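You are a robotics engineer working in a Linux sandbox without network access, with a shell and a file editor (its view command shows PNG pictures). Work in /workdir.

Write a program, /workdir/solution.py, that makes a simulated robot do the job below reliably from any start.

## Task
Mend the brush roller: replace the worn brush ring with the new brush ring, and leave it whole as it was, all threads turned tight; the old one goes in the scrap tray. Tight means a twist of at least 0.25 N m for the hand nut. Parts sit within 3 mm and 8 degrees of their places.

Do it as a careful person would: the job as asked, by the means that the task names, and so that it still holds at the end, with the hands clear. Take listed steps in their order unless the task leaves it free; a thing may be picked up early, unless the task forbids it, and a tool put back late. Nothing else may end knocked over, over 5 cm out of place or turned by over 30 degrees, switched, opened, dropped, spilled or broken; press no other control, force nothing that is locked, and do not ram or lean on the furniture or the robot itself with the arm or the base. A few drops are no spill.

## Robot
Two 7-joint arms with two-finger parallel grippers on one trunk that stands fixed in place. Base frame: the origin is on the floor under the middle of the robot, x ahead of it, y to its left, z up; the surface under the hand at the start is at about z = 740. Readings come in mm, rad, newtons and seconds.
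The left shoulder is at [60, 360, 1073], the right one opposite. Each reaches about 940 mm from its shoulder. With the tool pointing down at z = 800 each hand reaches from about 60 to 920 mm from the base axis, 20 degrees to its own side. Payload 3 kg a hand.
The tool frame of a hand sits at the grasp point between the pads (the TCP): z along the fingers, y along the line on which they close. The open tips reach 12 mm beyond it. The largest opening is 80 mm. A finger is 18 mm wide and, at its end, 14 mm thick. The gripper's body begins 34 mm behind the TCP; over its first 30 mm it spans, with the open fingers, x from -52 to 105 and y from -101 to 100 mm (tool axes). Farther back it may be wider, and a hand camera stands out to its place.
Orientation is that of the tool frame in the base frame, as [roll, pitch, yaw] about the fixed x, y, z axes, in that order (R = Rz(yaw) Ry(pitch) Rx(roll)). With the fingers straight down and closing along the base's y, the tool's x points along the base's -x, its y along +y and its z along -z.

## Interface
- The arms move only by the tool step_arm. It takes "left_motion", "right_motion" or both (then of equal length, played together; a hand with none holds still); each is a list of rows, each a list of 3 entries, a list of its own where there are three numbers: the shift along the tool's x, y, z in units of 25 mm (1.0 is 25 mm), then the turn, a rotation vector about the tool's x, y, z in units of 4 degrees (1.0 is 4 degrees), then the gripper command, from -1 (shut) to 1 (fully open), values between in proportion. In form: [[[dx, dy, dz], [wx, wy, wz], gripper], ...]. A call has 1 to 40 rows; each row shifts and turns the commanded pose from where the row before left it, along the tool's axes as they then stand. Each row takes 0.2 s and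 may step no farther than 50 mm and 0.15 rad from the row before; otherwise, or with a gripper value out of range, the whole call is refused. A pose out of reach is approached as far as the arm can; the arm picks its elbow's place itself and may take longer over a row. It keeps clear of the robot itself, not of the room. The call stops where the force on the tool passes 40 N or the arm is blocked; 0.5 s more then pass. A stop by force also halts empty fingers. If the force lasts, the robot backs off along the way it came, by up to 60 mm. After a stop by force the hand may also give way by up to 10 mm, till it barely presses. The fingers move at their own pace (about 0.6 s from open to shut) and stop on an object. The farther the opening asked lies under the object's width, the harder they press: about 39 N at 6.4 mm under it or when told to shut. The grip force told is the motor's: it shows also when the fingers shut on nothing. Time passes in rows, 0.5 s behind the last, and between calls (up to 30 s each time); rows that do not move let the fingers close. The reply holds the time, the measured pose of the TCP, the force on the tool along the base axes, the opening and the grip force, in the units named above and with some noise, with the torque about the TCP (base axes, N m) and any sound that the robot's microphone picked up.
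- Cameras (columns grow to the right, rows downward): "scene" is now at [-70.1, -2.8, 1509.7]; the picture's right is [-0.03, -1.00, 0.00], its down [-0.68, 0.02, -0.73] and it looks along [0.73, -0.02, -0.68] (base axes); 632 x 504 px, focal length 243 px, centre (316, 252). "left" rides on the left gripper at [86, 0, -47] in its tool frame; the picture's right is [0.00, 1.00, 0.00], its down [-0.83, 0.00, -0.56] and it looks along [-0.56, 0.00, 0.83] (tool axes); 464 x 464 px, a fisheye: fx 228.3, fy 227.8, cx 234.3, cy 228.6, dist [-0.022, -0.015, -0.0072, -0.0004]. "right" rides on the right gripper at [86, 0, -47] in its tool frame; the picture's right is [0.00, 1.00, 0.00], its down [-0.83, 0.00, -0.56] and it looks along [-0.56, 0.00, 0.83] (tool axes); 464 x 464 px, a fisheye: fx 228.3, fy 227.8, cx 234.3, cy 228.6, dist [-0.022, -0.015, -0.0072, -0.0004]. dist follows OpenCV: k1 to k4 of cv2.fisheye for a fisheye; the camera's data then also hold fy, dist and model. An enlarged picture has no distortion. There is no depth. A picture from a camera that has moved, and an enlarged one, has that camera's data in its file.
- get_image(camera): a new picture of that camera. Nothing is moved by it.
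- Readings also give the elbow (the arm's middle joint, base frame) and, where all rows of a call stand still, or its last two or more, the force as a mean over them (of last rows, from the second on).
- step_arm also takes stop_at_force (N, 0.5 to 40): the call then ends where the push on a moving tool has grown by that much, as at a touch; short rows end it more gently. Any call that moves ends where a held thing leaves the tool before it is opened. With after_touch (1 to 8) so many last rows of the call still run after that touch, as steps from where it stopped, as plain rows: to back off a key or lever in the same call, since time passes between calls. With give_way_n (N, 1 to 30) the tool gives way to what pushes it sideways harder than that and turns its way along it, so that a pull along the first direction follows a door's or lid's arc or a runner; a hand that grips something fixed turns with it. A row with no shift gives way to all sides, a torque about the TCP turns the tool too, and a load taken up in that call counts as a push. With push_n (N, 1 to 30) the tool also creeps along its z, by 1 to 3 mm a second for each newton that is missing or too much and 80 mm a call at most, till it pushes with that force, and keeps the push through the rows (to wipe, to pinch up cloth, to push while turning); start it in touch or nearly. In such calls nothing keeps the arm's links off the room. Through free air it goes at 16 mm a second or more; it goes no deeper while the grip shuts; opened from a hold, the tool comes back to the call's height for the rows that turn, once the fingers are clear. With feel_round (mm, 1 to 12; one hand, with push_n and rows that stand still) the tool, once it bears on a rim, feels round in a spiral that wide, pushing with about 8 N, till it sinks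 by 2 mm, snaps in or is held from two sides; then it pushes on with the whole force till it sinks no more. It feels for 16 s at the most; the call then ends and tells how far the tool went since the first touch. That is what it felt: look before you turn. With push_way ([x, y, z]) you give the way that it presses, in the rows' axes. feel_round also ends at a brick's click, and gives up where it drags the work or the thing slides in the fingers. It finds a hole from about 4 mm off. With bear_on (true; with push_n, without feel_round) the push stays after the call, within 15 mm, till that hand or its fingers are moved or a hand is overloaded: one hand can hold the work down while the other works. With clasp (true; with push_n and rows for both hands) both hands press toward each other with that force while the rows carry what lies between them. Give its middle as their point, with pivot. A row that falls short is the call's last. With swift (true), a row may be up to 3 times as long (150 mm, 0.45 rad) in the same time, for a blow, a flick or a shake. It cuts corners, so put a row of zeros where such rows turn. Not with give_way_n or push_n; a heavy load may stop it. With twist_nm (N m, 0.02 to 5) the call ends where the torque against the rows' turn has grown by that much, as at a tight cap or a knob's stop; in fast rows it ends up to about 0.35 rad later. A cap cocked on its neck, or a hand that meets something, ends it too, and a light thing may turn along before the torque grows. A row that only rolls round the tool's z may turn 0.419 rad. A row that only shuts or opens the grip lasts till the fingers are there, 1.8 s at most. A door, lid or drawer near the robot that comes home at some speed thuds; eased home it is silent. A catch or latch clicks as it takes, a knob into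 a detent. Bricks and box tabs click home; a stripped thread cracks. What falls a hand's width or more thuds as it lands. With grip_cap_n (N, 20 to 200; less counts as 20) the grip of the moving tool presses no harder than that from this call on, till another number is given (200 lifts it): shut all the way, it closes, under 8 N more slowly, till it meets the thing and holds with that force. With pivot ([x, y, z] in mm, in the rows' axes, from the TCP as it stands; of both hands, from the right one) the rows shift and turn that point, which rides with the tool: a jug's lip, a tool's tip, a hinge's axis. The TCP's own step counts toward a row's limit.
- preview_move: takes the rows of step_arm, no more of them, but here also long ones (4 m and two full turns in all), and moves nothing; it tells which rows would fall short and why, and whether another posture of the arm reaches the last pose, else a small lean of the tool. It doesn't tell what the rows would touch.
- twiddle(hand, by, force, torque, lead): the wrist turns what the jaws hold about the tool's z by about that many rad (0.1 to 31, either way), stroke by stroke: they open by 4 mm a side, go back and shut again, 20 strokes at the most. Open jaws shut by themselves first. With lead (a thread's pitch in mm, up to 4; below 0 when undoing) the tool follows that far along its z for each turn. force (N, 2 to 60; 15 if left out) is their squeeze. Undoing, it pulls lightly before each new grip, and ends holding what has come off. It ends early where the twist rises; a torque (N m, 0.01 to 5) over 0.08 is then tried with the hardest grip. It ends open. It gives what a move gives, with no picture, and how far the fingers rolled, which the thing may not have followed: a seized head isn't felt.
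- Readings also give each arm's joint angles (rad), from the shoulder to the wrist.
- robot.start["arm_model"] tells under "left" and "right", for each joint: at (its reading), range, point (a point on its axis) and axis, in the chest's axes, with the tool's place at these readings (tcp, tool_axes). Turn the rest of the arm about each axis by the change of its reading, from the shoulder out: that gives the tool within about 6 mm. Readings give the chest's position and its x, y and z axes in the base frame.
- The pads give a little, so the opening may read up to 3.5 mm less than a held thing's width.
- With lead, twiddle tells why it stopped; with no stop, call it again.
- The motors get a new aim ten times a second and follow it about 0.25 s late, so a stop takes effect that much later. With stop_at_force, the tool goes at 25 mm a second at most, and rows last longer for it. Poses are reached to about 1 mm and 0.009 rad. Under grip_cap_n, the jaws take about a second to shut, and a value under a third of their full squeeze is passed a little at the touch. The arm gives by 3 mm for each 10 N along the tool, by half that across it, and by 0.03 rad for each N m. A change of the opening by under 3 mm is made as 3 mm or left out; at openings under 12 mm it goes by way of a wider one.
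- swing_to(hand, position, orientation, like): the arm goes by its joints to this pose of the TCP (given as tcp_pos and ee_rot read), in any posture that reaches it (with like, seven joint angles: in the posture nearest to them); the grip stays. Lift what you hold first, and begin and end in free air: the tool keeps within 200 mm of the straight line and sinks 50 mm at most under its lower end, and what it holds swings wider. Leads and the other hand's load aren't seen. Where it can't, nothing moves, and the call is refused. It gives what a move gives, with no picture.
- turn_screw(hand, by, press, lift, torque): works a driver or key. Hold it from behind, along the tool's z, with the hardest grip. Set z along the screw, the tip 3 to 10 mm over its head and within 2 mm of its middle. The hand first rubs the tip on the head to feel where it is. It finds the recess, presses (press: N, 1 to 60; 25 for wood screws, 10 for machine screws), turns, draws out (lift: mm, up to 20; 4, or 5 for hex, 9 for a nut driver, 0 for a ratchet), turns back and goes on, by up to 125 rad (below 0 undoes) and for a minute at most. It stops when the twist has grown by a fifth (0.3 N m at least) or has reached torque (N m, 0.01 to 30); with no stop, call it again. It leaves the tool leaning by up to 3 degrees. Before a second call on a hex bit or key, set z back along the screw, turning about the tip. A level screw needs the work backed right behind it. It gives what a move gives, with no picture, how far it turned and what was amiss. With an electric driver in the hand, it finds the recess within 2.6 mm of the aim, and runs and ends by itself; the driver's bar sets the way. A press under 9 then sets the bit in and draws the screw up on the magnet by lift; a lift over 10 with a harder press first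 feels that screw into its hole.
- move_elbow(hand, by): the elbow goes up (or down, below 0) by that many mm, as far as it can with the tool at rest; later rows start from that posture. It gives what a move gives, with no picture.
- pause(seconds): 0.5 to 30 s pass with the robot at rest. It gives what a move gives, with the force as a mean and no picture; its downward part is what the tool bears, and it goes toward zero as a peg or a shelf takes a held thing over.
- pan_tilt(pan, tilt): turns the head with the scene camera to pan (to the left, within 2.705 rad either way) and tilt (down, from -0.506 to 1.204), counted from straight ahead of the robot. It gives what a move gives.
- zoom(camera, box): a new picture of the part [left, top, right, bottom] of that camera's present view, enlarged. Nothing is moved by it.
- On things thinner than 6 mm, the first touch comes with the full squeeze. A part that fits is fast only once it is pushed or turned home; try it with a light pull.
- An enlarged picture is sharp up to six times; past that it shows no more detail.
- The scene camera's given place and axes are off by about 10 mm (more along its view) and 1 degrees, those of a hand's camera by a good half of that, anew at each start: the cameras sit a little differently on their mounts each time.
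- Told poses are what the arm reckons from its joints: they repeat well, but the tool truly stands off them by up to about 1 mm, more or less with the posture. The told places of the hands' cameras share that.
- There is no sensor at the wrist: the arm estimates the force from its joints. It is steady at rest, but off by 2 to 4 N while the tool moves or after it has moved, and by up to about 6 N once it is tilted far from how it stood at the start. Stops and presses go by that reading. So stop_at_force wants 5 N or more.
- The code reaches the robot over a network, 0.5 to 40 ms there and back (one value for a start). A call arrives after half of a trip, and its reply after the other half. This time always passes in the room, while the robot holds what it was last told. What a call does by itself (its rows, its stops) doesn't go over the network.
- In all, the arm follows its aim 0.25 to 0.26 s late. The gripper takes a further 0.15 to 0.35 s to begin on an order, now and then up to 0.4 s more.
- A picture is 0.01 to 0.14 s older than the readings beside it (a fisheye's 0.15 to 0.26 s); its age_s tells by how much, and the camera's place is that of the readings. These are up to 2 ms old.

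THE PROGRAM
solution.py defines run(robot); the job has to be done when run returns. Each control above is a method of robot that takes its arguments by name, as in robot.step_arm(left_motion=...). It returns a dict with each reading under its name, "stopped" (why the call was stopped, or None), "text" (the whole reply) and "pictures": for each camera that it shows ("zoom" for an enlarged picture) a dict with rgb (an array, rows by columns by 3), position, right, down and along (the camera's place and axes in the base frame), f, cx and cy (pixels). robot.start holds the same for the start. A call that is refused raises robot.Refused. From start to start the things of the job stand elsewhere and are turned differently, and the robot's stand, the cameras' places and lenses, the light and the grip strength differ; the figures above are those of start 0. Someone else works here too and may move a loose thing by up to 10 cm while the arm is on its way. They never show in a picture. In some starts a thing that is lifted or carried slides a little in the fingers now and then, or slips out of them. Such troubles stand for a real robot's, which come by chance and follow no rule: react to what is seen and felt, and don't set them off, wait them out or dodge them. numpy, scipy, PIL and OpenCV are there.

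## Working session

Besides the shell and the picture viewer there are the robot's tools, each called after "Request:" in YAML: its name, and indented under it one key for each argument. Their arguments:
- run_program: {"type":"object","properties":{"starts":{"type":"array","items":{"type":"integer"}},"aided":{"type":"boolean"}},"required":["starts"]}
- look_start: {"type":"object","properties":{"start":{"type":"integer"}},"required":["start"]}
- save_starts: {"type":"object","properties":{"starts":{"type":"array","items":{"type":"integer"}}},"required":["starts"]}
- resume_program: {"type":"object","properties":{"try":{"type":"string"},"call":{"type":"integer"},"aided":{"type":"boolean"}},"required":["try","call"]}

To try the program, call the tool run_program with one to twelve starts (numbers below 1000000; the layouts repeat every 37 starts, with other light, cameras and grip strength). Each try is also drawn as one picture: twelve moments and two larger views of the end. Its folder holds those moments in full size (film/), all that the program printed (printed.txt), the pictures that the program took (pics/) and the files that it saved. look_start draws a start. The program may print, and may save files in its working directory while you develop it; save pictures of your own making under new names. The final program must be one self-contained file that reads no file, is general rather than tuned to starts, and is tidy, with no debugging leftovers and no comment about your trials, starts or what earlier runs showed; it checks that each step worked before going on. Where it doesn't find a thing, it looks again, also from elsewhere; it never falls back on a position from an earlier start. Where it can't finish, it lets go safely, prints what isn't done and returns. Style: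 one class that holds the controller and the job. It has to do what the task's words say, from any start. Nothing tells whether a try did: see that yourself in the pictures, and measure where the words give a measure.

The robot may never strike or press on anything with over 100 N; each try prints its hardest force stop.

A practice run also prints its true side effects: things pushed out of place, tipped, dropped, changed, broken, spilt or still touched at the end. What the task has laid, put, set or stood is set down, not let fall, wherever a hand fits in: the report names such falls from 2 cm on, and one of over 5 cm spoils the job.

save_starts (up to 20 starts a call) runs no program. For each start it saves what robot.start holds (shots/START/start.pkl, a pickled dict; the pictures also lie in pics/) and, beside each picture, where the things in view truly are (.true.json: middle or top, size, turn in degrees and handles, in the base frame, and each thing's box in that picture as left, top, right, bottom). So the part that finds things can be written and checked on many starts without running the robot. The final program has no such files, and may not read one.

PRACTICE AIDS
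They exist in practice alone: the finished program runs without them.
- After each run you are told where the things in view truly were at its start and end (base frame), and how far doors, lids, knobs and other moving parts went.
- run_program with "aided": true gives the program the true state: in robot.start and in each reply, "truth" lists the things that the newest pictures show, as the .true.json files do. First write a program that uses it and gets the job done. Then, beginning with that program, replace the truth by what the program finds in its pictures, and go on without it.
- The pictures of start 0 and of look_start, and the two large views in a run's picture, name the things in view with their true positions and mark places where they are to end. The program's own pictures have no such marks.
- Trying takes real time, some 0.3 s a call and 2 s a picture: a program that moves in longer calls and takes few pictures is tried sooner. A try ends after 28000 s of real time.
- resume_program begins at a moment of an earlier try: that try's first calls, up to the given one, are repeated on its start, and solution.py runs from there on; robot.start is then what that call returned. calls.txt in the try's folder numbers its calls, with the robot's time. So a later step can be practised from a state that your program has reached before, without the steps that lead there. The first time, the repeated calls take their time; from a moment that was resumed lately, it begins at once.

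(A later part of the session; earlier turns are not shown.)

```bash
cd /workdir && wc -l dev/job.py && sed -n 1,420p dev/job.py
```

```text
955 dev/job.py
"""Mend the washer brush roller: swap its worn brush ring for the new one.

The roller is a stack of parts on an upright hexagonal shaft, clamped by a hand nut. The parts
above the worn ring are taken off one by one and laid on the bench, the worn ring goes to the
scrap tray, and the stack is built up again with the new ring.

The shaft stands far above the lower parts, so they are gripped with a leaning hand. Its camera
then looks down the bore of the held part, which is how part and shaft are lined up.

Lengths are in mm and angles in degrees. A hand's stance is its grip point, its heading (the
compass direction of its camera side) and its lean (from straight down toward that heading).
"""
from collections import namedtuple

import cv2
import numpy as np
from scipy.optimize import least_squares, minimize

Kind = namedtuple("Kind", "height radius width bite lean period outline colour band")
Place = namedtuple("Place", "top yaw tilt score")
Stance = namedtuple("Stance", "hand point heading lean")
View = namedtuple("View", "camera picture origin axes")


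class Trouble(Exception):
    """A step did not work."""


def polygon(radii, angles, depth):
    """Evenly spaced points and tangents of a closed outline, depth below a part's top."""
    angles = np.radians(angles)
    corners = np.column_stack([radii * np.cos(angles), radii * np.sin(angles)])
    corners = np.vstack([corners, corners[:1]])
    sides = np.diff(corners, axis=0)
    lengths = np.linalg.norm(sides, axis=1)
    starts = np.r_[0, np.cumsum(lengths)]
    along = np.arange(0.4, starts[-1], 0.8)
    side = np.searchsorted(starts, along) - 1
    tangents = sides[side] / lengths[side, None]
    return corners[side] + tangents * (along - starts[side])[:, None], tangents, depth


def circle(radius, depth=0.0, lobes=0.0):
    angles = np.arange(0, 360, 2.0)
    return polygon(radius * (1 + lobes * np.cos(np.radians(6 * angles))), angles, depth)


def hexagon(across_flats, depth=0.0):
    return polygon(across_flats / np.sqrt(3), np.arange(0, 360, 60.0), depth)


def teeth(depth):
    angles = (np.arange(0, 360, 30.0)[:, None] + [-10.5, -3.5, 3.5, 10.5]).ravel()
    return polygon(np.tile([23.7, 29.0, 29.0, 23.7], 12), angles, depth)


# width is what the jaws read on the part, bite how far they reach below its top, period the turn
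# after which it fits again (0 if round), band the radii and depth at which it shows its colour.
RING = Kind(32, 47, 41.2, 8.5, 62, 60, [hexagon(20), circle(21), circle(27.5, 10)],
            "green", (32, 42, 11))
KINDS = {
    "hand nut": Kind(23, 22, 39.5, 13, 0, 60,
                     [circle(5.7, 0, 0.08), circle(17.85, 0, 0.08), circle(20.3, 2.5, 0.08)],
                     "red", (8, 15, 0)),
    "sprocket": Kind(20, 29, 37.4, 9.5, 50, 60, [hexagon(20), circle(19), teeth(14)],
                     "grey", (13, 17, 0)),
    "end disc": Kind(16, 42, 37.6, 9, 50, 0, [circle(11.6), circle(19), circle(42, 12)],
                     "grey", (24, 38, 12)),
    "top ring": RING._replace(lean=55),
    "spacer": Kind(12, 25, 49, 8.5, 50, 0, [circle(11.6, 1), circle(12.8), circle(25)],
                   "orange", (15, 23, 0)),
    "worn ring": RING._replace(colour="brown"),
    "new ring": RING,
    "shaft": Kind(0, 12, 0, 0, 55, 60, [circle(4.1), hexagon(12.8, 20), hexagon(19.2, 26)],
                  None, None),
}
STACK = ["sprocket", "end disc", "top ring", "spacer", "worn ring"]

BENCH = 740.0            # first guess of the bench's height
NUT_TOP = 213.0          # heights over the bench
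STUD_TOP = 210.0
TRAVEL = 262.0
PITCH = 1.5
NUT_TORQUE = 0.55
TRAY = (160.0, 150.0, 35.0)
TRAY_FLOOR = 4.0

SIDE = {"left": 1, "right": -1}
GRIP_AHEAD = 4.0         # the grip point lies this far beyond the TCP
PAD_EDGE = np.array([[9.0, 8.5], [6.5, 11.0]])
HAND_BOXES = [((-19, 19), (-101, 101), (-105, -37)),
              ((-52, -29), (-18, 18), (-84, -47)),
              ((74, 110), (-15, 15), (-86, -53))]
FAST, STEADY, SLOW = 30.0, 5.0, 2.0     # mm a row
TOUCH = 8.0                             # N
CELL = 4.0                              # mm, of the maps of the bench


def rotation(vector):
    return cv2.Rodrigues(np.asarray(vector, float))[0]


def rotation_vector(matrix):
    return cv2.Rodrigues(matrix)[0].ravel()


def spin(yaw):
    return rotation([0, 0, np.radians(yaw)])


def up(height):
    return np.array([0.0, 0.0, height])


def wrap(angle, period):
    return (angle + period / 2) % period - period / 2 if period else 0.0


def tool_pose(point, heading, lean):
    axes = spin(heading) @ rotation([0, -np.radians(lean), 0]) @ np.diag([1.0, -1.0, -1.0])
    return point - GRIP_AHEAD * axes[:, 2], axes


class BrushRollerJob:
    """The robot's controller, its sight, and the steps of the job."""

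    def __init__(self, robot):
        self.robot = robot
        self.reading = robot.start
        self.opening = {hand: 80.0 for hand in SIDE}
        self.aim = {hand: self.measured_pose(hand) for hand in SIDE}
        self.mount_error = {camera: np.zeros(6) for camera in ("scene", "left", "right")}
        self.calibrated = set()
        self.mount = {}
        for hand in SIDE:
            view = self.view(hand, robot.start["pictures"][hand])
            position, axes = self.aim[hand]
            self.mount[hand] = axes.T @ (view.origin - position), axes.T @ view.axes
        self.bench = BENCH
        self.wood = {}
        self.scene_shift = np.zeros(3)
        self.lying = {}
        self.held = {}
        self.clutter = np.zeros((0, 4))
        self.shaft = self.tray = self.bare = self.worker = None

    # ------------------------------------------------------------------ motion

    def measured_pose(self, hand):
        roll, pitch, yaw = self.reading[hand + "_ee_rot"]
        axes = rotation([0, 0, yaw]) @ rotation([0, pitch, 0]) @ rotation([roll, 0, 0])
        return np.array(self.reading[hand + "_tcp_pos"], float), axes

    def stance(self, hand):
        """The stance that the hand was last told to take."""
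        position, axes = self.aim[hand]
        heading = np.degrees(np.arctan2(axes[0, 1], -axes[1, 1]))
        middle = -200.0 * SIDE[hand]
        lean = np.degrees(np.arctan2(axes[2, 0], -axes[2, 2]))
        return Stance(hand, position + GRIP_AHEAD * axes[:, 2],
                      middle + wrap(heading - middle, 360), lean)

    def gap(self, hand):
        return self.reading[hand + "_finger_gap"]

    def play(self, hand, steps, **options):
        """Plays (shift, turn) steps in the tool's axes; tells why the call stopped, if it did."""
        grip = self.opening[hand] / 40 - 1
        rows = [[(shift / 25).tolist(), (np.degrees(turn) / 4).tolist(), grip]
                for shift, turn in steps]
        self.reading = self.robot.step_arm(**{hand + "_motion": rows}, **options)
        return self.reading["stopped"]

    def hold_still(self, hand, rows, **options):
        return self.play(hand, [(np.zeros(3), np.zeros(3))] * rows, **options)

    def move(self, goal, pace=FAST, guard=None):
        """Moves straight to a stance; False if the hand was stopped or fell short."""
        hand, start = goal.hand, self.stance(goal.hand)
        turn = np.hypot(goal.heading - start.heading, goal.lean - start.lean)
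        rows = max(np.linalg.norm(goal.point - start.point) / pace, turn / 5)
        share = np.linspace(0, 1, int(rows) + 2 + 2 * (rows > 1 and pace > STEADY))[1:]
        if pace > STEADY:
            share = (share + (1 - np.cos(np.pi * share)) / 2) / 2
        steps = []
        position, axes = self.aim[hand]
        for s in np.r_[share, 1.0]:
            pose = tool_pose(*(a + s * (b - a) for a, b in zip(start[1:], goal[1:])))
            steps.append((axes.T @ (pose[0] - position), rotation_vector(axes.T @ pose[1])))
            position, axes = pose
        options = {"stop_at_force": guard} if guard else {}
        stopped = any(self.play(hand, steps[i:i + 40], **options) for i in range(0, len(steps), 40))
        now = self.measured_pose(hand)
        off = np.linalg.norm(now[0] - position), np.linalg.norm(rotation_vector(axes.T @ now[1]))
        arrived = not stopped and off[0] < 4 and off[1] < 0.05
        self.aim[hand] = (position, axes) if arrived else now
        return arrived

    def go(self, goal, pace=FAST, guard=None):
        """A move that has to arrive."""
        for _ in range(2):
            arrived = self.move(goal, pace, guard)
            self.check_hold(goal.hand)
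            if arrived:
                return
            pace, guard = STEADY, guard or 12
        raise Trouble(f"the {goal.hand} hand could not get to {goal.point.round()}")

    def rise(self, hand, height, pace=FAST, guard=None):
        now = self.stance(hand)
        if now.point[2] < height:
            self.go(now._replace(point=np.r_[now.point[:2], height]), pace, guard)

    def travel(self, goal):
        """Goes up, across and down to a stance, no higher than what stands on the way asks for."""
        start = self.stance(goal.hand)
        height = max(start.point[2], goal.point[2])
        while height < self.bench + TRAVEL and not self.way_is_clear(start, goal, height):
            height = min(height + 40, self.bench + TRAVEL)
        if height > start.point[2] + 3:
            self.rise(goal.hand, height)
        if height > goal.point[2] + 3 and goal.point[2] < self.bench + TRAVEL:
            across = min(height, self.bench + TRAVEL)
            self.go(goal._replace(point=np.r_[goal.point[:2], across]))
        self.go(goal)

    def set_jaws(self, hand, opening):
        self.opening[hand] = float(np.clip(opening, 0, 80))
        self.hold_still(hand, 3)

    def retire(self, hand):
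        """Takes a hand up and out to its own side."""
        self.rise(hand, self.bench + TRAVEL)
        self.go(Stance(hand, np.array([400.0, 450.0 * SIDE[hand], self.bench + 400]),
                       -180.0 * SIDE[hand], 0.0))

    def check_hold(self, hand):
        name = self.held.get(hand)
        if name and self.gap(hand) < KINDS[name].width - 5:
            del self.held[hand]
            raise Trouble(f"the {name} slipped out of the fingers")

    # ------------------------------------------------------------------ reach and clearance

    def arm_at(self, hand, joints):
        """The tool's pose and each joint's point and axis, in the base frame."""
        model = self.robot.start["arm_model"][hand]
        turn = np.array(self.robot.start["chest axes"]).T
        shift = np.array(self.robot.start["chest position"], float)
        points, axes = [], []
        for point, axis, angle in zip(np.array(model["point"]), np.array(model["axis"]),
                                      joints - model["at"]):
            points.append(turn @ point + shift)
            axes.append(turn @ axis)
            turn = turn @ rotation(axis * angle)
            shift = points[-1] - turn @ point
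        return (turn @ model["tcp"] + shift, turn @ np.array(model["tool_axes"]).T,
                np.array(points), np.array(axes))

    def posture(self, goal):
        """Joint points and axes with which the arm would take a stance; None if out of reach."""
        hand, start = goal.hand, self.stance(goal.hand)
        low, high = np.array(self.robot.start["arm_model"][hand]["range"]).T + [[0.12], [-0.12]]
        low[3] = 0.6
        joints = np.array(self.reading[hand + "_joint angles"], float)
        for step in range(1, 40):
            s = min(step / 20, 1)
            position, axes = tool_pose(*(a + s * (b - a) for a, b in zip(start[1:], goal[1:])))
            at, turned, points, hinges = self.arm_at(hand, joints)
            error = np.r_[(position - at) / 300, rotation_vector(axes @ turned.T)]
            if s == 1 and np.linalg.norm(error) < 0.002:
                return points, hinges
            jacobian = np.vstack([np.cross(hinges, at - points).T / 300, hinges.T])
            change = jacobian.T @ np.linalg.solve(jacobian @ jacobian.T + 0.003 * np.eye(6), error)
            joints = np.clip(joints + np.clip(change, -0.3, 0.3), low, high)
        return None

    def obstacles(self, without=()):
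        """What stands on the bench, as upright cylinders: x, y, radius, height of the top."""
        rows = [np.r_[place.top[:2], KINDS[name].radius, place.top[2]]
                for name, place in self.lying.items() if name not in without]
        if "shaft" not in without:
            rows += [np.r_[self.shaft.top[:2], radius, self.bench + height]
                     for radius, height in ((78, 14), (48, 172), (30, NUT_TOP))]
        if "tray" not in without:
            for corner in ((1, 1), (1, -1), (-1, 1), (-1, -1), (0, 1), (0, -1), (1, 0), (-1, 0)):
                offset = spin(self.tray.yaw)[:2, :2] @ (np.multiply(corner, TRAY[:2]) / 2 * 0.65)
                rows.append(np.r_[self.tray.top[:2] + offset, 38, self.bench + TRAY[2]])
        return np.vstack(rows + [self.clutter])

    def clearance(self, balls, obstacles):
        """The least distance from balls (x, y, z, radius) to the obstacles."""
        middle = balls[:, :2].mean(axis=0)
        near = obstacles[np.linalg.norm(obstacles[:, :2] - middle, axis=1) < 450]
        beside = np.linalg.norm(balls[:, None, :2] - near[:, :2], axis=2) - near[:, 2]
        above = balls[:, 2:3] - near[:, 3]
        distance = np.hypot(np.maximum(beside, 0), np.maximum(above, 0)) - balls[:, 3:]
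        return distance.min(initial=np.inf)

    def hand_balls(self, stance, opening):
        """The hand, its camera and the last link of the wrist as balls in the base frame."""
        balls = [(x, y, z, 0) for xs, ys, zs in HAND_BOXES for x in xs for z in zs
                 for y in np.linspace(*ys, int(ys[1] / 10) + 2)]
        balls += [(0, sign * (opening / 2 + out), z, 11)
                  for sign in (1, -1) for out, z in ((6, 2), (17, -25))]
        balls += [(0, 0, z, 48) for z in (-150, -200, -250)]
        balls = np.array(balls, float)
        position, axes = tool_pose(*stance[1:])
        balls[:, :3] = balls[:, :3] @ axes.T + position
        return balls

    def way_is_clear(self, start, goal, height):
        name = self.held.get(goal.hand)
        obstacles = self.obstacles()
        if abs(goal.heading - start.heading) + abs(goal.lean - start.lean) > 70:
            return False
        for s in np.linspace(0, 1, 9):
            point, heading, lean = (a + s * (b - a) for a, b in zip(start[1:], goal[1:]))
            stance = Stance(goal.hand, np.r_[point[:2], height], heading, lean)
            balls = [self.hand_balls(stance, 80)]
            if name:
                balls.append([np.r_[stance.point - up(10), KINDS[name].radius]])
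            wrist = stance.point - 214 * tool_pose(*stance[1:])[1][:, 2]
            if (self.clearance(np.vstack(balls), obstacles) < 15
                    or self.clearance(np.array([np.r_[wrist, 160]]), obstacles) < 0):
                return False
        return True

    def can_take(self, stance, opening, without, room=12):
        """Whether the arm reaches a stance, and the hover over it, without touching anything."""
        obstacles = self.obstacles(without)
        balls = self.hand_balls(stance, opening)
        if (balls[balls[:, 3] == 0, 2].min() < self.bench + 3
                or self.clearance(balls, obstacles) < room):
            return False
        posture = self.posture(stance)
        over = stance._replace(point=np.r_[stance.point[:2], self.bench + TRAVEL])
        if posture is None or self.posture(over) is None:
            return False
        points, hinges = posture
        elbow, wrist = points[3], points[4]
        forearm = [np.r_[wrist + s * (elbow - wrist) + offset * hinges[5], radius]
                   for s in (0, 0.2, 0.4) for offset, radius in ((0, 62), (-85, 48))]
        return self.clearance(np.array(forearm), obstacles) > 20

    def grip_stance(self, hand, name, top, heading, lean):
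        """The stance in which the pads bite a part whose top is at the given point."""
        tip = (PAD_EDGE - [0, GRIP_AHEAD]) @ [abs(np.sin(np.radians(lean))), np.cos(np.radians(lean))]
        return Stance(hand, top + up(tip.max() - KINDS[name].bite), float(heading), float(lean))

    def open_for(self, name):
        return min(KINDS[name].width + 22, 80)

    def fits(self, hand, name, top, heading, lean, without=()):
        if not 45 <= -heading * SIDE[hand] <= 355:
            return False
        return self.can_take(self.grip_stance(hand, name, top, heading, lean),
                             self.open_for(name), (name, *without))

    def free_spots(self, name, near):
        """Where on the bare bench a part's top could come to lie, the nearest first."""
        kind = KINDS[name]
        obstacles = self.obstacles([name])
        spots = self.bare[self.bare[:, 2] > kind.radius + 30, :2]
        spots = spots[np.argsort(np.linalg.norm(spots - near[:2], axis=1))]
        for spot in spots[:900]:
            if self.clearance(np.array([np.r_[spot, 0, kind.radius]]), obstacles) > 30:
                yield np.r_[spot, self.bench + kind.height]

    # ------------------------------------------------------------------ pictures

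    def view(self, camera, picture):
        """A picture with its camera's pose, corrected by what is known of the mount."""
        axes = np.column_stack([picture["right"], picture["down"], picture["along"]])
        error = self.mount_error[camera]
        origin = picture["position"] + axes @ error[:3]
        if camera == "scene":
            origin = origin + self.scene_shift
        return View(camera, picture, origin, axes @ rotation(error[3:]))

    def snap(self, camera):
        return self.view(camera, self.robot.get_image(camera=camera)["pictures"][camera])

    def close_up(self, hand, middle, radius):
        """An enlarged picture of the level disc round a point, by a hand's camera."""
        position, axes = self.measured_pose(hand)
        shift, turn = self.mount[hand]
        lens = dict(self.robot.start["pictures"][hand], position=position + axes @ shift)
        lens["right"], lens["down"], lens["along"] = (axes @ turn).T
        rim = [middle + spin(angle)[:, 0] * radius for angle in range(0, 360, 30)]
        pixels = self.project(self.view(hand, lens), np.array(rim))
        centre = (pixels.max(axis=0) + pixels.min(axis=0)) / 2
        size = lens["rgb"].shape[0]
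        half = np.clip(np.ptp(pixels, axis=0).max() / 2, size / 12, size / 3)
        centre = np.clip(centre, half + 1, size - half - 1)
        box = [int(round(edge)) for edge in np.r_[centre - half, centre + half]]
        return self.view(hand, self.robot.zoom(camera=hand, box=box)["pictures"]["zoom"])

    def project(self, view, points):
        picture = view.picture
        ray = (points - view.origin) @ view.axes
        off_axis = np.maximum(np.linalg.norm(ray[..., :2], axis=-1), 1e-9)
        if picture.get("model") == "fisheye":
            angle = np.arctan2(off_axis, ray[..., 2])
            bent = angle * (1 + sum(k * angle ** (2 * i + 2) for i, k in enumerate(picture["dist"])))
            scale = np.where(angle < 1.1, bent / off_axis, 1e3)
        else:
            scale = 1 / np.maximum(ray[..., 2], 1e-3)
        focal = [picture["f"], picture.get("fy", picture["f"])]
        return ray[..., :2] * scale[..., None] * focal + [picture["cx"], picture["cy"]]

    def rectify(self, view, middle, half, step):
        """The log colours of a level square round a point (NaN out of view); rows run along x."""
        ticks = np.arange(-round(half / step), round(half / step) + 1) * step
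        grid = np.dstack(np.meshgrid(ticks, ticks, [0.0], indexing="ij")) + middle
        pixels = np.clip(self.project(view, grid) - 0.5, -10, 1e4).astype(np.float32)
        blur = max(0.6, 0.5 * step * view.picture["f"] / np.linalg.norm(middle - view.origin))
        image = cv2.GaussianBlur(view.picture["rgb"].astype(np.float32), (0, 0), blur)
        return cv2.remap(np.log(image + 8), pixels, None, cv2.INTER_LINEAR,
                         borderValue=(np.nan,) * 3)
```

```bash
cd /workdir && sed -n 420,960p dev/job.py
```

```text
                         borderValue=(np.nan,) * 3)

    def learn_wood(self, view, middle):
        """Notes the bench's tint in this camera; all colours are judged against it."""
        plane = self.rectify(view, np.r_[middle[:2], self.bench], 300, CELL).reshape(-1, 3)
        tint = (plane - plane[:, 1:2])[:, [0, 2]]
        self.wood[view.camera] = np.median(tint[(tint[:, 0] > 0.05) & (tint[:, 1] < -0.12)], axis=0)

    def colours(self, view, middle, half, step):
        """Masks of each colour over a level square."""
        plane = self.rectify(view, middle, half, step)
        red, blue = ((plane - plane[..., 1:2])[..., [0, 2]] - self.wood[view.camera]).transpose(2, 0, 1)
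        return {"wood": np.hypot(red, blue) < 0.085,
                "red": (red > 0.45) & (blue > -0.02),
                "orange": (red > 0.18) & (blue < -0.08) & (blue > -red - 0.35),
                "yellow": (blue < -0.35) & (red < 0.3) & (red > -0.3),
                "green": (red < -0.4) & (blue < 0.3),
                "grey": (red > -0.36) & (red < -0.06) & (blue > 0.1),
                "brown": (red > -0.15) & (red < 0.3) & (abs(blue) < 0.25)}

    def colour_share(self, view, middle, half, step, colour, band):
        """For each place of a part's top, the share of a band round it that has the colour."""
        inner, outer, depth = band
        ticks = np.arange(-(outer // step), outer // step + 1) * step
        radius = np.hypot(*np.meshgrid(ticks, ticks))
        kernel = ((radius >= inner) & (radius <= outer)).astype(np.float32)
        mask = self.colours(view, middle - up(depth), half, step)[colour].astype(np.float32)
        return cv2.filter2D(mask, -1, kernel / kernel.sum(), borderType=cv2.BORDER_CONSTANT)

    def edges(self, view, middle, half, step):
        """Edge directions over a level square as doubled angles, evened out in contrast."""
        plane = self.rectify(view, middle, half, step)
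        dx, dy = (np.nan_to_num(d) for d in np.gradient(cv2.GaussianBlur(plane, (0, 0), 1), axis=(0, 1)))
        energy = (dx * dx + dy * dy).sum(axis=2)
        norm = 0.5 * energy + cv2.GaussianBlur(energy, (0, 0), 3) + 1e-4
        return np.dstack([(dy * dy - dx * dx).sum(axis=2), -2 * (dx * dy).sum(axis=2)]) / norm[..., None]

    @staticmethod
    def doubled(tangents):
        return np.column_stack([tangents[:, 0] ** 2 - tangents[:, 1] ** 2,
                                2 * tangents[:, 0] * tangents[:, 1]])

    @staticmethod
    def peak(score, middle, step):
        index = np.unravel_index(np.argmax(score), score.shape)
        return middle + np.r_[(np.array(index) - len(score) // 2) * step, 0], float(score[index])

    def match(self, view, name, middle, reach, step):
        """The best match of a part's outline and colour within reach of a point."""
        kind = KINDS[name]
        half, span = reach + kind.radius + 4, int(kind.radius / step) + 3
        fields = {depth: self.edges(view, middle - up(depth), half, step)
                  for depth in {line[2] for line in kind.outline}}
        size = len(next(iter(fields.values())))
        ticks = (np.arange(size) - size // 2) * step
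        weight = (np.hypot(*np.meshgrid(ticks, ticks)) <= reach) * 1.0
        if kind.colour:
            share = self.colour_share(view, middle, half, step, kind.colour, kind.band)
            weight *= np.clip(share / 0.4, 0, 1)
        best = Place(middle, 0.0, np.zeros(2), 0.0)
        for yaw in np.arange(0, kind.period or 1, 6.0):
            turn, score = spin(yaw)[:2, :2], 0
            for points, tangents, depth in kind.outline:
                kernel = np.zeros((2 * span + 1, 2 * span + 1, 2), np.float32)
                cells = np.round(points @ turn.T / step).astype(int) + span
                np.add.at(kernel, tuple(cells.T), self.doubled(tangents @ turn.T) / len(points))
                score += sum(cv2.filter2D(fields[depth][..., i], -1, kernel[..., i]) for i in (0, 1))
            top, value = self.peak(score * weight / len(kind.outline), middle, step)
            if value > best.score:
                best = Place(top, yaw, np.zeros(2), value)
        return best

    def refine(self, view, name, place, free="xyw"):
        """Fits a part's outline closely; free names what may change: x, y, z, w (yaw), t (tilt)."""
        kind = KINDS[name]
        chosen = [i for i, key in enumerate("xyzwtt") if key in free and (key != "w" or kind.period)]
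        start = np.r_[place.top, place.yaw, place.tilt]
        unit = np.array([1.0, 1.0, 3.0, 3.0, 3.0, 3.0])
        for step in (0.5, 0.25):
            middle = start[:3].copy()
            fields = {depth: self.edges(view, middle - up(depth), kind.radius + 8, step)
                      for depth in {line[2] for line in kind.outline}}

            def misfit(change):
                pose = start.copy()
                pose[chosen] += change * unit[chosen]
                turn = rotation(np.radians([pose[4], pose[5], 0])) @ spin(pose[3])
                total = 0.0
                for points, tangents, depth in kind.outline:
                    rays = points @ turn[:, :2].T - depth * turn[:, 2] + pose[:3] - view.origin
                    level = view.origin + rays * (middle[2] - depth - view.origin[2]) / rays[:, 2:]
                    cells = (level[:, :2] - middle[:2]) / step + len(fields[depth]) // 2
                    found = cv2.remap(fields[depth], cells[None, :, ::-1].astype(np.float32), None,
                                      cv2.INTER_LINEAR)[0]
                    total += (found * self.doubled(tangents @ turn[:2, :2].T)).sum(axis=1).mean()
                return -total / len(kind.outline)

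            simplex = np.vstack([np.zeros(len(chosen)), step * np.eye(len(chosen))])
            fit = minimize(misfit, simplex[0], method="Nelder-Mead",
                           options={"initial_simplex": simplex, "xatol": 0.02, "fatol": 1e-3})
            start[chosen] += fit.x * unit[chosen]
        return Place(start[:3], wrap(start[3], kind.period), start[4:], -fit.fun)

    def sight(self, hand, name, top, reach=12, free="xyw"):
        """Looks for a part near a point with a hand's camera; None if it is not there."""
        if reach > 30:
            top, reach = self.match(self.snap(hand), name, top, reach, 1.0).top, 10
        view = self.close_up(hand, top, KINDS[name].radius + reach + 4)
        rough = self.match(view, name, top, reach, 0.6)
        place = self.refine(view, name, rough, free)
        return place if min(rough.score, place.score) > 0.25 else None

    def calibrate(self, hand, name, top):
        """Finds how a hand's camera sits from several views of one part; gives the part's top."""
        side = SIDE[hand]
        wanted = [(150, 20, 70), (200, 0, 35), (260, 15, 40), (310, 20, 60), (200, -15, 110),
                  (90, 55, 55), (75, 62, 130), (110, 35, 40), (240, 35, 90), (130, 45, 110)]
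        views = []
        for heading, lean, height in sorted(wanted, reverse=True):
            stance = Stance(hand, top + up(height), -heading * side, lean)
            if not self.can_take(stance, 80, (), room=15):
                continue
            self.travel(stance)
            if not views:
                top = self.match(self.snap(hand), name, top, 70, 1.0).top
            views.append(self.close_up(hand, top, KINDS[name].radius + 22))
        if len(views) < 3:
            raise Trouble(f"the {hand} hand cannot get round the {name} to look at it")
        height = top[2]
        for reach in (18, 4):
            rays = []
            for view in views:
                view = self.view(hand, view.picture)
                place = self.refine(view, name, self.match(view, name, top, reach, 0.6), "xyzw")
                if place.score > 0.25:
                    rays.append((view.picture, (place.top - view.origin) @ view.axes))

            def misfit(values):
                self.mount_error[hand] = values[:6] * [1, 1, 1, 0.01, 0.01, 0.01]
                errors = [values[:3] / 15, values[3:6] / 2.5, [(values[8] - height) / 8]]
                for picture, ray in rays:
                    view = self.view(hand, picture)
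                    seen = (values[6:] - view.origin) @ view.axes
                    errors.append(seen[:2] - ray[:2] * seen[2] / ray[2])
                return np.concatenate(errors)

            fit = least_squares(misfit, np.r_[np.zeros(6), top], loss="soft_l1", f_scale=0.6)
            errors = misfit(fit.x)[7:]
            top = fit.x[6:]
        if len(rays) < 3 or np.median(np.abs(errors)) > 0.8:
            self.mount_error[hand] = np.zeros(6)
            raise Trouble(f"the views of the {name} do not agree")
        self.calibrated.add(hand)
        return top

    # ------------------------------------------------------------------ the bench as a whole

    def find_roller(self, view, middle):
        """The nut's top: a red knob over two green rings."""
        score = self.colour_share(view, middle + up(NUT_TOP), 800, CELL, "red", (0, 16, 4))
        toward = np.r_[(view.origin - middle)[:2], 0]
        for height in (45, 133):
            front = middle + up(height) + 45 * toward / np.linalg.norm(toward)
            score = score * self.colour_share(view, front, 800, CELL, "green", (0, 14, 0))
        top, value = self.peak(score, middle + up(NUT_TOP), CELL)
        return Place(top, 0.0, np.zeros(2), value) if value > 0.1 else None

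    def find_ring(self, view, middle, roller):
        """The new ring: green bristles round a pale hub, away from the roller."""
        middle = middle + up(RING.height)
        score = (self.colour_share(view, middle, 800, CELL, "green", (28, 44, 16))
                 * self.colour_share(view, middle, 800, CELL, "grey", (0, 22, 2))
                 * (0.3 + self.colour_share(view, middle, 800, CELL, "wood", (62, 76, 20))))
        ticks = (np.arange(len(score)) - len(score) // 2) * CELL
        score[np.hypot(*np.meshgrid(ticks + middle[0] - roller[0], ticks + middle[1] - roller[1],
                                    indexing="ij")) < 85] = 0
        top, value = self.peak(score, middle, CELL)
        return Place(top, 0.0, np.zeros(2), value) if value > 0.2 else None

    def find_tray(self, view, middle, half):
        """The scrap tray: a yellow box with bare bench round it; its top is its floor."""
        middle = np.r_[middle[:2], self.bench + TRAY[2] * 0.6]
        masks = self.colours(view, middle, half, CELL)
        evidence = masks["yellow"].astype(np.float32) - masks["wood"]
        ticks = np.arange(-34, 35) * CELL
        grid = np.dstack(np.meshgrid(ticks, ticks, indexing="ij"))
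        best = None
        for yaw in range(0, 180, 6):
            beyond = (np.abs(grid @ spin(yaw)[:2, :2]) - np.array(TRAY[:2]) / 2).max(axis=2)
            kernel = ((beyond < 0) / np.sum(beyond < 0)
                      - ((beyond > 0) & (beyond < 25)) / np.sum(beyond < 0)).astype(np.float32)
            score = cv2.filter2D(evidence, -1, kernel, borderType=cv2.BORDER_CONSTANT)
            inside = cv2.filter2D(masks["yellow"].astype(np.float32), -1, np.maximum(kernel, 0))
            top, value = self.peak(score * (inside > 0.3), middle, CELL)
            if value > (best.score if best else 0.5):
                best = Place(np.r_[top[:2], self.bench + TRAY_FLOOR], yaw, np.zeros(2), value)
        return best

    def map_bench(self, view):
        """Notes the bare parts of the bench, and everything else on it as clutter."""
        middle = np.r_[self.shaft.top[:2], self.bench]
        bare = cv2.medianBlur(self.colours(view, middle, 800, CELL)["wood"].astype(np.uint8), 5)
        ticks = (np.arange(len(bare)) - len(bare) // 2) * CELL
        grid = np.dstack(np.meshgrid(ticks, ticks, indexing="ij")) + middle[:2]
        hidden = np.zeros(bare.shape, bool)
        for x, y, radius, top in self.obstacles():
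            for z in np.linspace(self.bench, top, 8):
                stretch = (view.origin[2] - self.bench) / (view.origin[2] - z)
                shadow = view.origin[:2] + stretch * ([x, y] - view.origin[:2])
                hidden |= np.linalg.norm(grid - shadow, axis=2) < stretch * radius + 18
        room = cv2.distanceTransform(bare, cv2.DIST_L2, 5) * CELL
        self.bare = np.dstack([grid, room])[::5, ::5].reshape(-1, 3)
        standing = (bare == 0) & ~hidden
        heights = np.zeros(bare.shape)
        for height in range(15, 256, 15):
            heights[standing] = height
            standing &= ~self.colours(view, middle + up(height), 800, CELL)["wood"]
        heights = cv2.dilate(heights, np.ones((4, 4)))[::4, ::4]
        cells = grid[::4, ::4][heights > 0]
        clutter = np.column_stack([cells, np.full(len(cells), 10), self.bench + heights[heights > 0]])
        self.clutter = clutter[cells[:, 0] > middle[0] - 280]

    def survey(self):
        """Finds roller, new ring and tray with the head's camera; gives the view that shows them."""
        middle = np.array([700.0, 0.0, self.bench])
        for pan, tilt in ((None, None), (0.0, 0.8), (0.4, 0.75), (-0.4, 0.75), (0.0, 0.6)):
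            if pan is not None:
                for hand in SIDE:
                    self.retire(hand)
                self.robot.pan_tilt(pan=pan, tilt=tilt)
            view = self.snap("scene")
            self.learn_wood(view, middle)
            self.shaft = self.find_roller(view, middle)
            self.tray = self.find_tray(view, middle, 800)
            ring = self.shaft and self.find_ring(view, middle, self.shaft.top)
            if ring and self.tray:
                self.lying["new ring"] = ring
                return view
        raise Trouble("roller, new ring and scrap tray were not all found")

    def get_bearings(self):
        """Surveys the bench, chooses the working hand and measures the roller with its camera."""
        scene = self.survey()
        self.map_bench(scene)
        for hand in SIDE:
            self.learn_wood(self.view(hand, self.robot.start["pictures"][hand]), self.aim[hand][0])
        self.worker = "left" if self.shaft.top[1] > 0 else "right"
        self.retire(self.helper())
        top = self.attempt(self.calibrate, self.worker, "hand nut", self.shaft.top)
        self.bench = top[2] - NUT_TOP
        self.scene_shift = np.r_[(top - self.shaft.top)[:2], 0]
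        self.shaft = self.shaft._replace(top=np.r_[top[:2], self.bench + STUD_TOP])
        self.tray = self.tray._replace(top=self.tray.top + self.scene_shift)
        ring = self.lying["new ring"]
        self.lying["new ring"] = ring._replace(
            top=np.r_[(ring.top + self.scene_shift)[:2], self.bench + RING.height])
        self.clutter = np.zeros((0, 4))
        self.map_bench(self.view("scene", scene.picture))

    def helper(self):
        return "right" if self.worker == "left" else "left"

    def work_heading(self):
        return -90.0 * SIDE[self.worker]

    # ------------------------------------------------------------------ handling parts

    def attempt(self, step, *arguments, tries=4):
        for left in reversed(range(tries)):
            try:
                return step(*arguments)
            except Trouble as trouble:
                if not left:
                    raise
                print("trying again:", trouble)

    def use(self, hand):
        """Clears the other hand out of the way."""
        other = "right" if hand == "left" else "left"
        if self.stance(other).point[1] * SIDE[other] < 440 or self.stance(other).point[2] < self.bench + 390:
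            self.retire(other)

    def downward_grips(self, name, top, hands=SIDE, headings=range(60, 350, 15), without=()):
        """The ways to take a part from above, the plainest first."""
        for lean in (0, 20, 35, -20):
            for hand in sorted(hands, key=lambda h: -SIDE[h] * top[1]):
                for heading in sorted(headings, key=lambda h: abs(h - (180 if lean <= 0 else 130))):
                    if self.fits(hand, name, top, -heading * SIDE[hand], lean, without):
                        yield hand, -heading * SIDE[hand], lean

    def inspect(self, name, hand, heading, lean):
        """Hovers over where a loose part should lie and finds it there or close by."""
        top = self.lying[name].top
        self.use(hand)
        if hand not in self.calibrated:
            top = np.r_[self.calibrate(hand, name, top)[:2], top[2]]
        self.travel(Stance(hand, top + up(75), heading, lean))
        place = self.sight(hand, name, top) or self.sight(hand, name, top, 135)
        if place is None:
            raise Trouble(f"the {name} is not where it lay")
        self.lying[name] = place
        return place

    def grasp(self, name, place, hand, heading, lean):
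        """Comes down on a part and shuts the jaws on it."""
        goal = self.grip_stance(hand, name, place.top, heading, lean)
        if self.opening[hand] != self.open_for(name):
            self.set_jaws(hand, self.open_for(name))
        self.travel(goal._replace(point=goal.point + up(60)))
        self.move(goal, STEADY, TOUCH)
        if self.stance(hand).point[2] > goal.point[2] + 2.5:
            self.rise(hand, goal.point[2] + 60)
            raise Trouble(f"the hand met something above the {name}")
        self.set_jaws(hand, 0)
        if abs(self.gap(hand) - KINDS[name].width) > 3:
            self.set_jaws(hand, self.open_for(name))
            self.rise(hand, goal.point[2] + 60)
            raise Trouble(f"the jaws missed the {name}")
        self.held[hand] = name
        self.lying.pop(name, None)

    def set_down(self, name, top, hand, heading, lean, yaw=0.0):
        """Carries the held part until its top is at the given point, and lets go of it."""
        goal = self.grip_stance(hand, name, top, heading, lean)
        self.lying[name] = Place(top - up(1000), yaw, np.zeros(2), 0.0)
        self.travel(goal._replace(point=goal.point + up(50)))
        self.go(goal._replace(point=goal.point + up(8)), STEADY, 12)
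        self.move(goal._replace(point=goal.point - up(2)), SLOW, TOUCH)
        self.lying[name] = Place(top, yaw, np.zeros(2), 0.0)
        self.release(hand)
        self.rise(hand, goal.point[2] + 75)

    def release(self, hand):
        self.set_jaws(hand, self.open_for(self.held.pop(hand)))

    def parking_spot(self, name, lean, shared=False):
        """A spot near the roller where the working hand can lay a part and take it up again."""
        heading = self.work_heading() if lean else -180.0 * SIDE[self.worker]
        for spot in self.free_spots(name, self.shaft.top - [150, 0, 0]):
            if self.fits(self.worker, name, spot, heading, lean) and not (
                    shared and not all(self.fits(hand, name, spot, -180.0 * SIDE[hand], 0)
                                       for hand in shared)):
                return spot, self.worker, heading, lean
        raise Trouble(f"there is no room to lay the {name}")

    def seat(self, name):
        """Where a part's top is in the whole roller."""
        names = ["hand nut"] + STACK
        above = names[:names.index("worn ring" if name == "new ring" else name)]
        return np.r_[self.shaft.top[:2], self.bench + NUT_TOP - sum(KINDS[n].height for n in above)]

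    def over_shaft(self, heading, lean, height=TRAVEL):
        return Stance(self.worker, np.r_[self.shaft.top[:2], self.bench + height], heading, lean)

    # ------------------------------------------------------------------ steps of the job

    def twiddle(self, **options):
        hand = self.worker
        self.reading = self.robot.twiddle(hand=hand, force=30, **options)
        self.aim[hand] = self.measured_pose(hand)
        self.opening[hand] = 0.0 if self.reading[hand + "_finger_force"] > 5 else self.gap(hand)
        return self.reading["stopped"] or ""

    def undo_nut(self):
        hand, name = self.worker, "hand nut"
        heading = -180.0 * SIDE[hand]
        self.set_jaws(hand, self.open_for(name))
        self.travel(self.over_shaft(heading, 0, NUT_TOP + 35))
        place = self.sight(hand, name, self.seat(name))
        if place is None:
            raise Trouble("the hand nut is not seen on the roller")
        self.shaft = self.shaft._replace(top=np.r_[place.top[:2], self.shaft.top[2]])
        self.nut_axis = place.top[:2]
        self.go(self.grip_stance(hand, name, place.top, heading + wrap(place.yaw, 60), 0), STEADY, TOUCH)
        for _ in range(6):
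            if "come off" in self.twiddle(by=-31, lead=-PITCH):
                break
        else:
            raise Trouble("the hand nut does not come off")
        self.held[hand] = name
        self.set_jaws(hand, 0)
        self.rise(hand, self.bench + NUT_TOP + 38, STEADY, 15)
        self.set_down(name, *self.parking_spot(name, 0))

    def take_off(self, name):
        hand, kind, heading = self.worker, KINDS[name], self.work_heading()
        self.travel(self.over_shaft(heading, kind.lean))
        place = self.sight(hand, name, self.seat(name))
        if place is None:
            raise Trouble(f"the {name} is not seen on the roller")
        shared = [self.tray_grip()[0]] if name == "worn ring" else ()
        spot = self.parking_spot(name, kind.lean, shared)
        self.grasp(name, place, hand, heading, kind.lean)
        self.rise(hand, self.bench + STUD_TOP + kind.height, STEADY, 20)
        self.rise(hand, self.bench + TRAVEL)
        self.set_down(name, *spot, place.yaw)

    def measure_shaft(self):
        hand = self.worker
        self.travel(self.over_shaft(self.work_heading(), KINDS["shaft"].lean, STUD_TOP + 25))
        place = self.sight(hand, "shaft", self.shaft.top, 5)
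        if place is None:
            raise Trouble("the shaft's tip is not seen")
        self.shaft = place

    def tray_grip(self):
        top = self.tray.top + up(RING.height)
        for grip in self.downward_grips("worn ring", top, without=["tray"]):
            return grip
        raise Trouble("no hand reaches the scrap tray")

    def scrap(self):
        name = "worn ring"
        self.tray = self.find_tray(self.snap("scene"), self.tray.top, 260) or self.tray
        hand, heading, lean = self.tray_grip()
        top = self.lying[name].top
        headings = [h for h in range(60, 350, 15) if self.fits(hand, name, top, -h * SIDE[hand], lean)]
        if not headings:
            raise Trouble("the worn ring cannot be taken from above")
        first = -SIDE[hand] * min(headings, key=lambda h: abs(h + heading * SIDE[hand]))
        place = self.inspect(name, hand, first, lean)
        self.grasp(name, place, hand, first, lean)
        self.travel(Stance(hand, self.tray.top + up(150), heading, lean))
        self.tray = self.find_tray(self.snap(hand), self.tray.top, 260) or self.tray
        self.set_down(name, self.tray.top + up(RING.height), hand, heading, lean)

    def bring_near(self, name):
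        """Moves a part to where the working hand can take it with a lean."""
        spot = None
        for hand, heading, lean in self.downward_grips(name, self.lying[name].top):
            place = self.inspect(name, hand, heading, lean)
            spot = self.parking_spot(name, KINDS[name].lean, [hand])[0]
            turn = wrap(self.shaft.yaw - place.yaw, KINDS[name].period)
            ends = sorted((heading + turn + 60 * k for k in range(-4, 5)), key=lambda h: abs(h - heading))
            end = next((h for h in ends if self.fits(hand, name, spot, h, lean)), None)
            if end is None or not self.fits(hand, name, place.top, heading, lean):
                continue
            self.grasp(name, place, hand, heading, lean)
            self.set_down(name, spot, hand, end, lean, place.yaw + turn)
            return
        raise Trouble(f"the {name} is out of reach")

    def leaning_heading(self, name):
        """The heading for taking a loose part so that it fits the shaft at the working heading."""
        kind, place = KINDS[name], self.lying[name]
        first = self.work_heading() + wrap(place.yaw - self.shaft.yaw, kind.period)
        for turn in (0, 60, -60, 120) if kind.period else (0, 20, -20, 45, 70):
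            heading = first - turn * SIDE[self.worker]
            if self.fits(self.worker, name, place.top, heading, kind.lean):
                return heading
        return None

    def take_up(self, name):
        """Takes a loose part in the leaning grip."""
        hand, lean = self.worker, KINDS[name].lean
        for _ in range(4):
            heading = self.leaning_heading(name)
            if heading is None:
                self.bring_near(name)
                continue
            place = self.inspect(name, hand, heading, lean)
            heading = self.leaning_heading(name)
            if heading is not None:
                return self.grasp(name, place, hand, heading, lean)
        raise Trouble(f"the {name} cannot be taken up")

    def put_on(self, name):
        hand, kind = self.worker, KINDS[name]
        self.take_up(name)
        self.travel(self.over_shaft(self.work_heading(), kind.lean))
        now = self.stance(hand)
        nominal = self.grip_stance(hand, name, np.zeros(3), now.heading, now.lean).point
        place = self.sight(hand, name, now.point - nominal, 8, "xyzwt")
        if place is None:
            raise Trouble(f"the {name} is not seen in the fingers")
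        position, axes = self.measured_pose(hand)
        offset = position + GRIP_AHEAD * axes[:, 2] - place.top
        turn = wrap(self.shaft.yaw - place.yaw, kind.period)
        goal = now._replace(point=self.seat(name) + spin(turn) @ offset, heading=now.heading + turn)
        self.go(goal._replace(point=np.r_[goal.point[:2], self.bench + STUD_TOP + kind.height + 8]))
        entered = self.bench + STUD_TOP - 36 + kind.height
        self.move(goal._replace(point=np.r_[goal.point[:2], max(entered, goal.point[2] + 3)]), SLOW, TOUCH)
        self.move(goal._replace(point=goal.point + up(3)), STEADY, TOUCH)
        self.move(goal._replace(point=goal.point - up(2)), SLOW, TOUCH)
        self.check_hold(hand)
        if self.stance(hand).point[2] > goal.point[2] + 3:
            raise Trouble(f"the {name} does not go down the shaft")
        self.release(hand)
        self.rise(hand, self.bench + TRAVEL)
        if self.sight(hand, name, self.seat(name), 4, "xyzw") is None:
            raise Trouble(f"the {name} is not seen in its place")

    def do_up_nut(self):
        hand, name = self.worker, "hand nut"
        heading = -180.0 * SIDE[hand]
        place = self.inspect(name, hand, heading, 0)
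        self.grasp(name, place, hand, heading + wrap(place.yaw, 60), 0)
        on_tip = np.r_[self.nut_axis, self.bench + STUD_TOP + KINDS[name].height]
        goal = self.grip_stance(hand, name, on_tip, heading, 0)
        self.travel(goal._replace(point=goal.point + up(12)))
        self.move(goal._replace(point=goal.point - up(14)), SLOW, 6)
        if self.stance(hand).point[2] > goal.point[2] - 8:
            self.hold_still(hand, 3, push_n=8, feel_round=4)
            self.aim[hand] = self.measured_pose(hand)
        del self.held[hand]
        for _ in range(6):
            if "torque" in self.twiddle(by=31, lead=PITCH, torque=NUT_TORQUE):
                break
        else:
            raise Trouble("the hand nut does not get tight")
        self.rise(hand, self.bench + NUT_TOP + 35)
        self.sight(hand, name, self.seat(name), 4, "xyzw")

    def mend(self):
        self.get_bearings()
        self.undo_nut()
        for name in STACK:
            self.take_off(name)
        self.measure_shaft()
        self.scrap()
        for name in ["new ring"] + STACK[-2::-1]:
            self.put_on(name)
        self.do_up_nut()

    def run(self):
        try:
            self.mend()
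        except (Trouble, self.robot.Refused) as trouble:
            print("not done:", trouble)
            return
        for hand in SIDE:
            self.retire(hand)


def run(robot):
    BrushRollerJob(robot).run()
```

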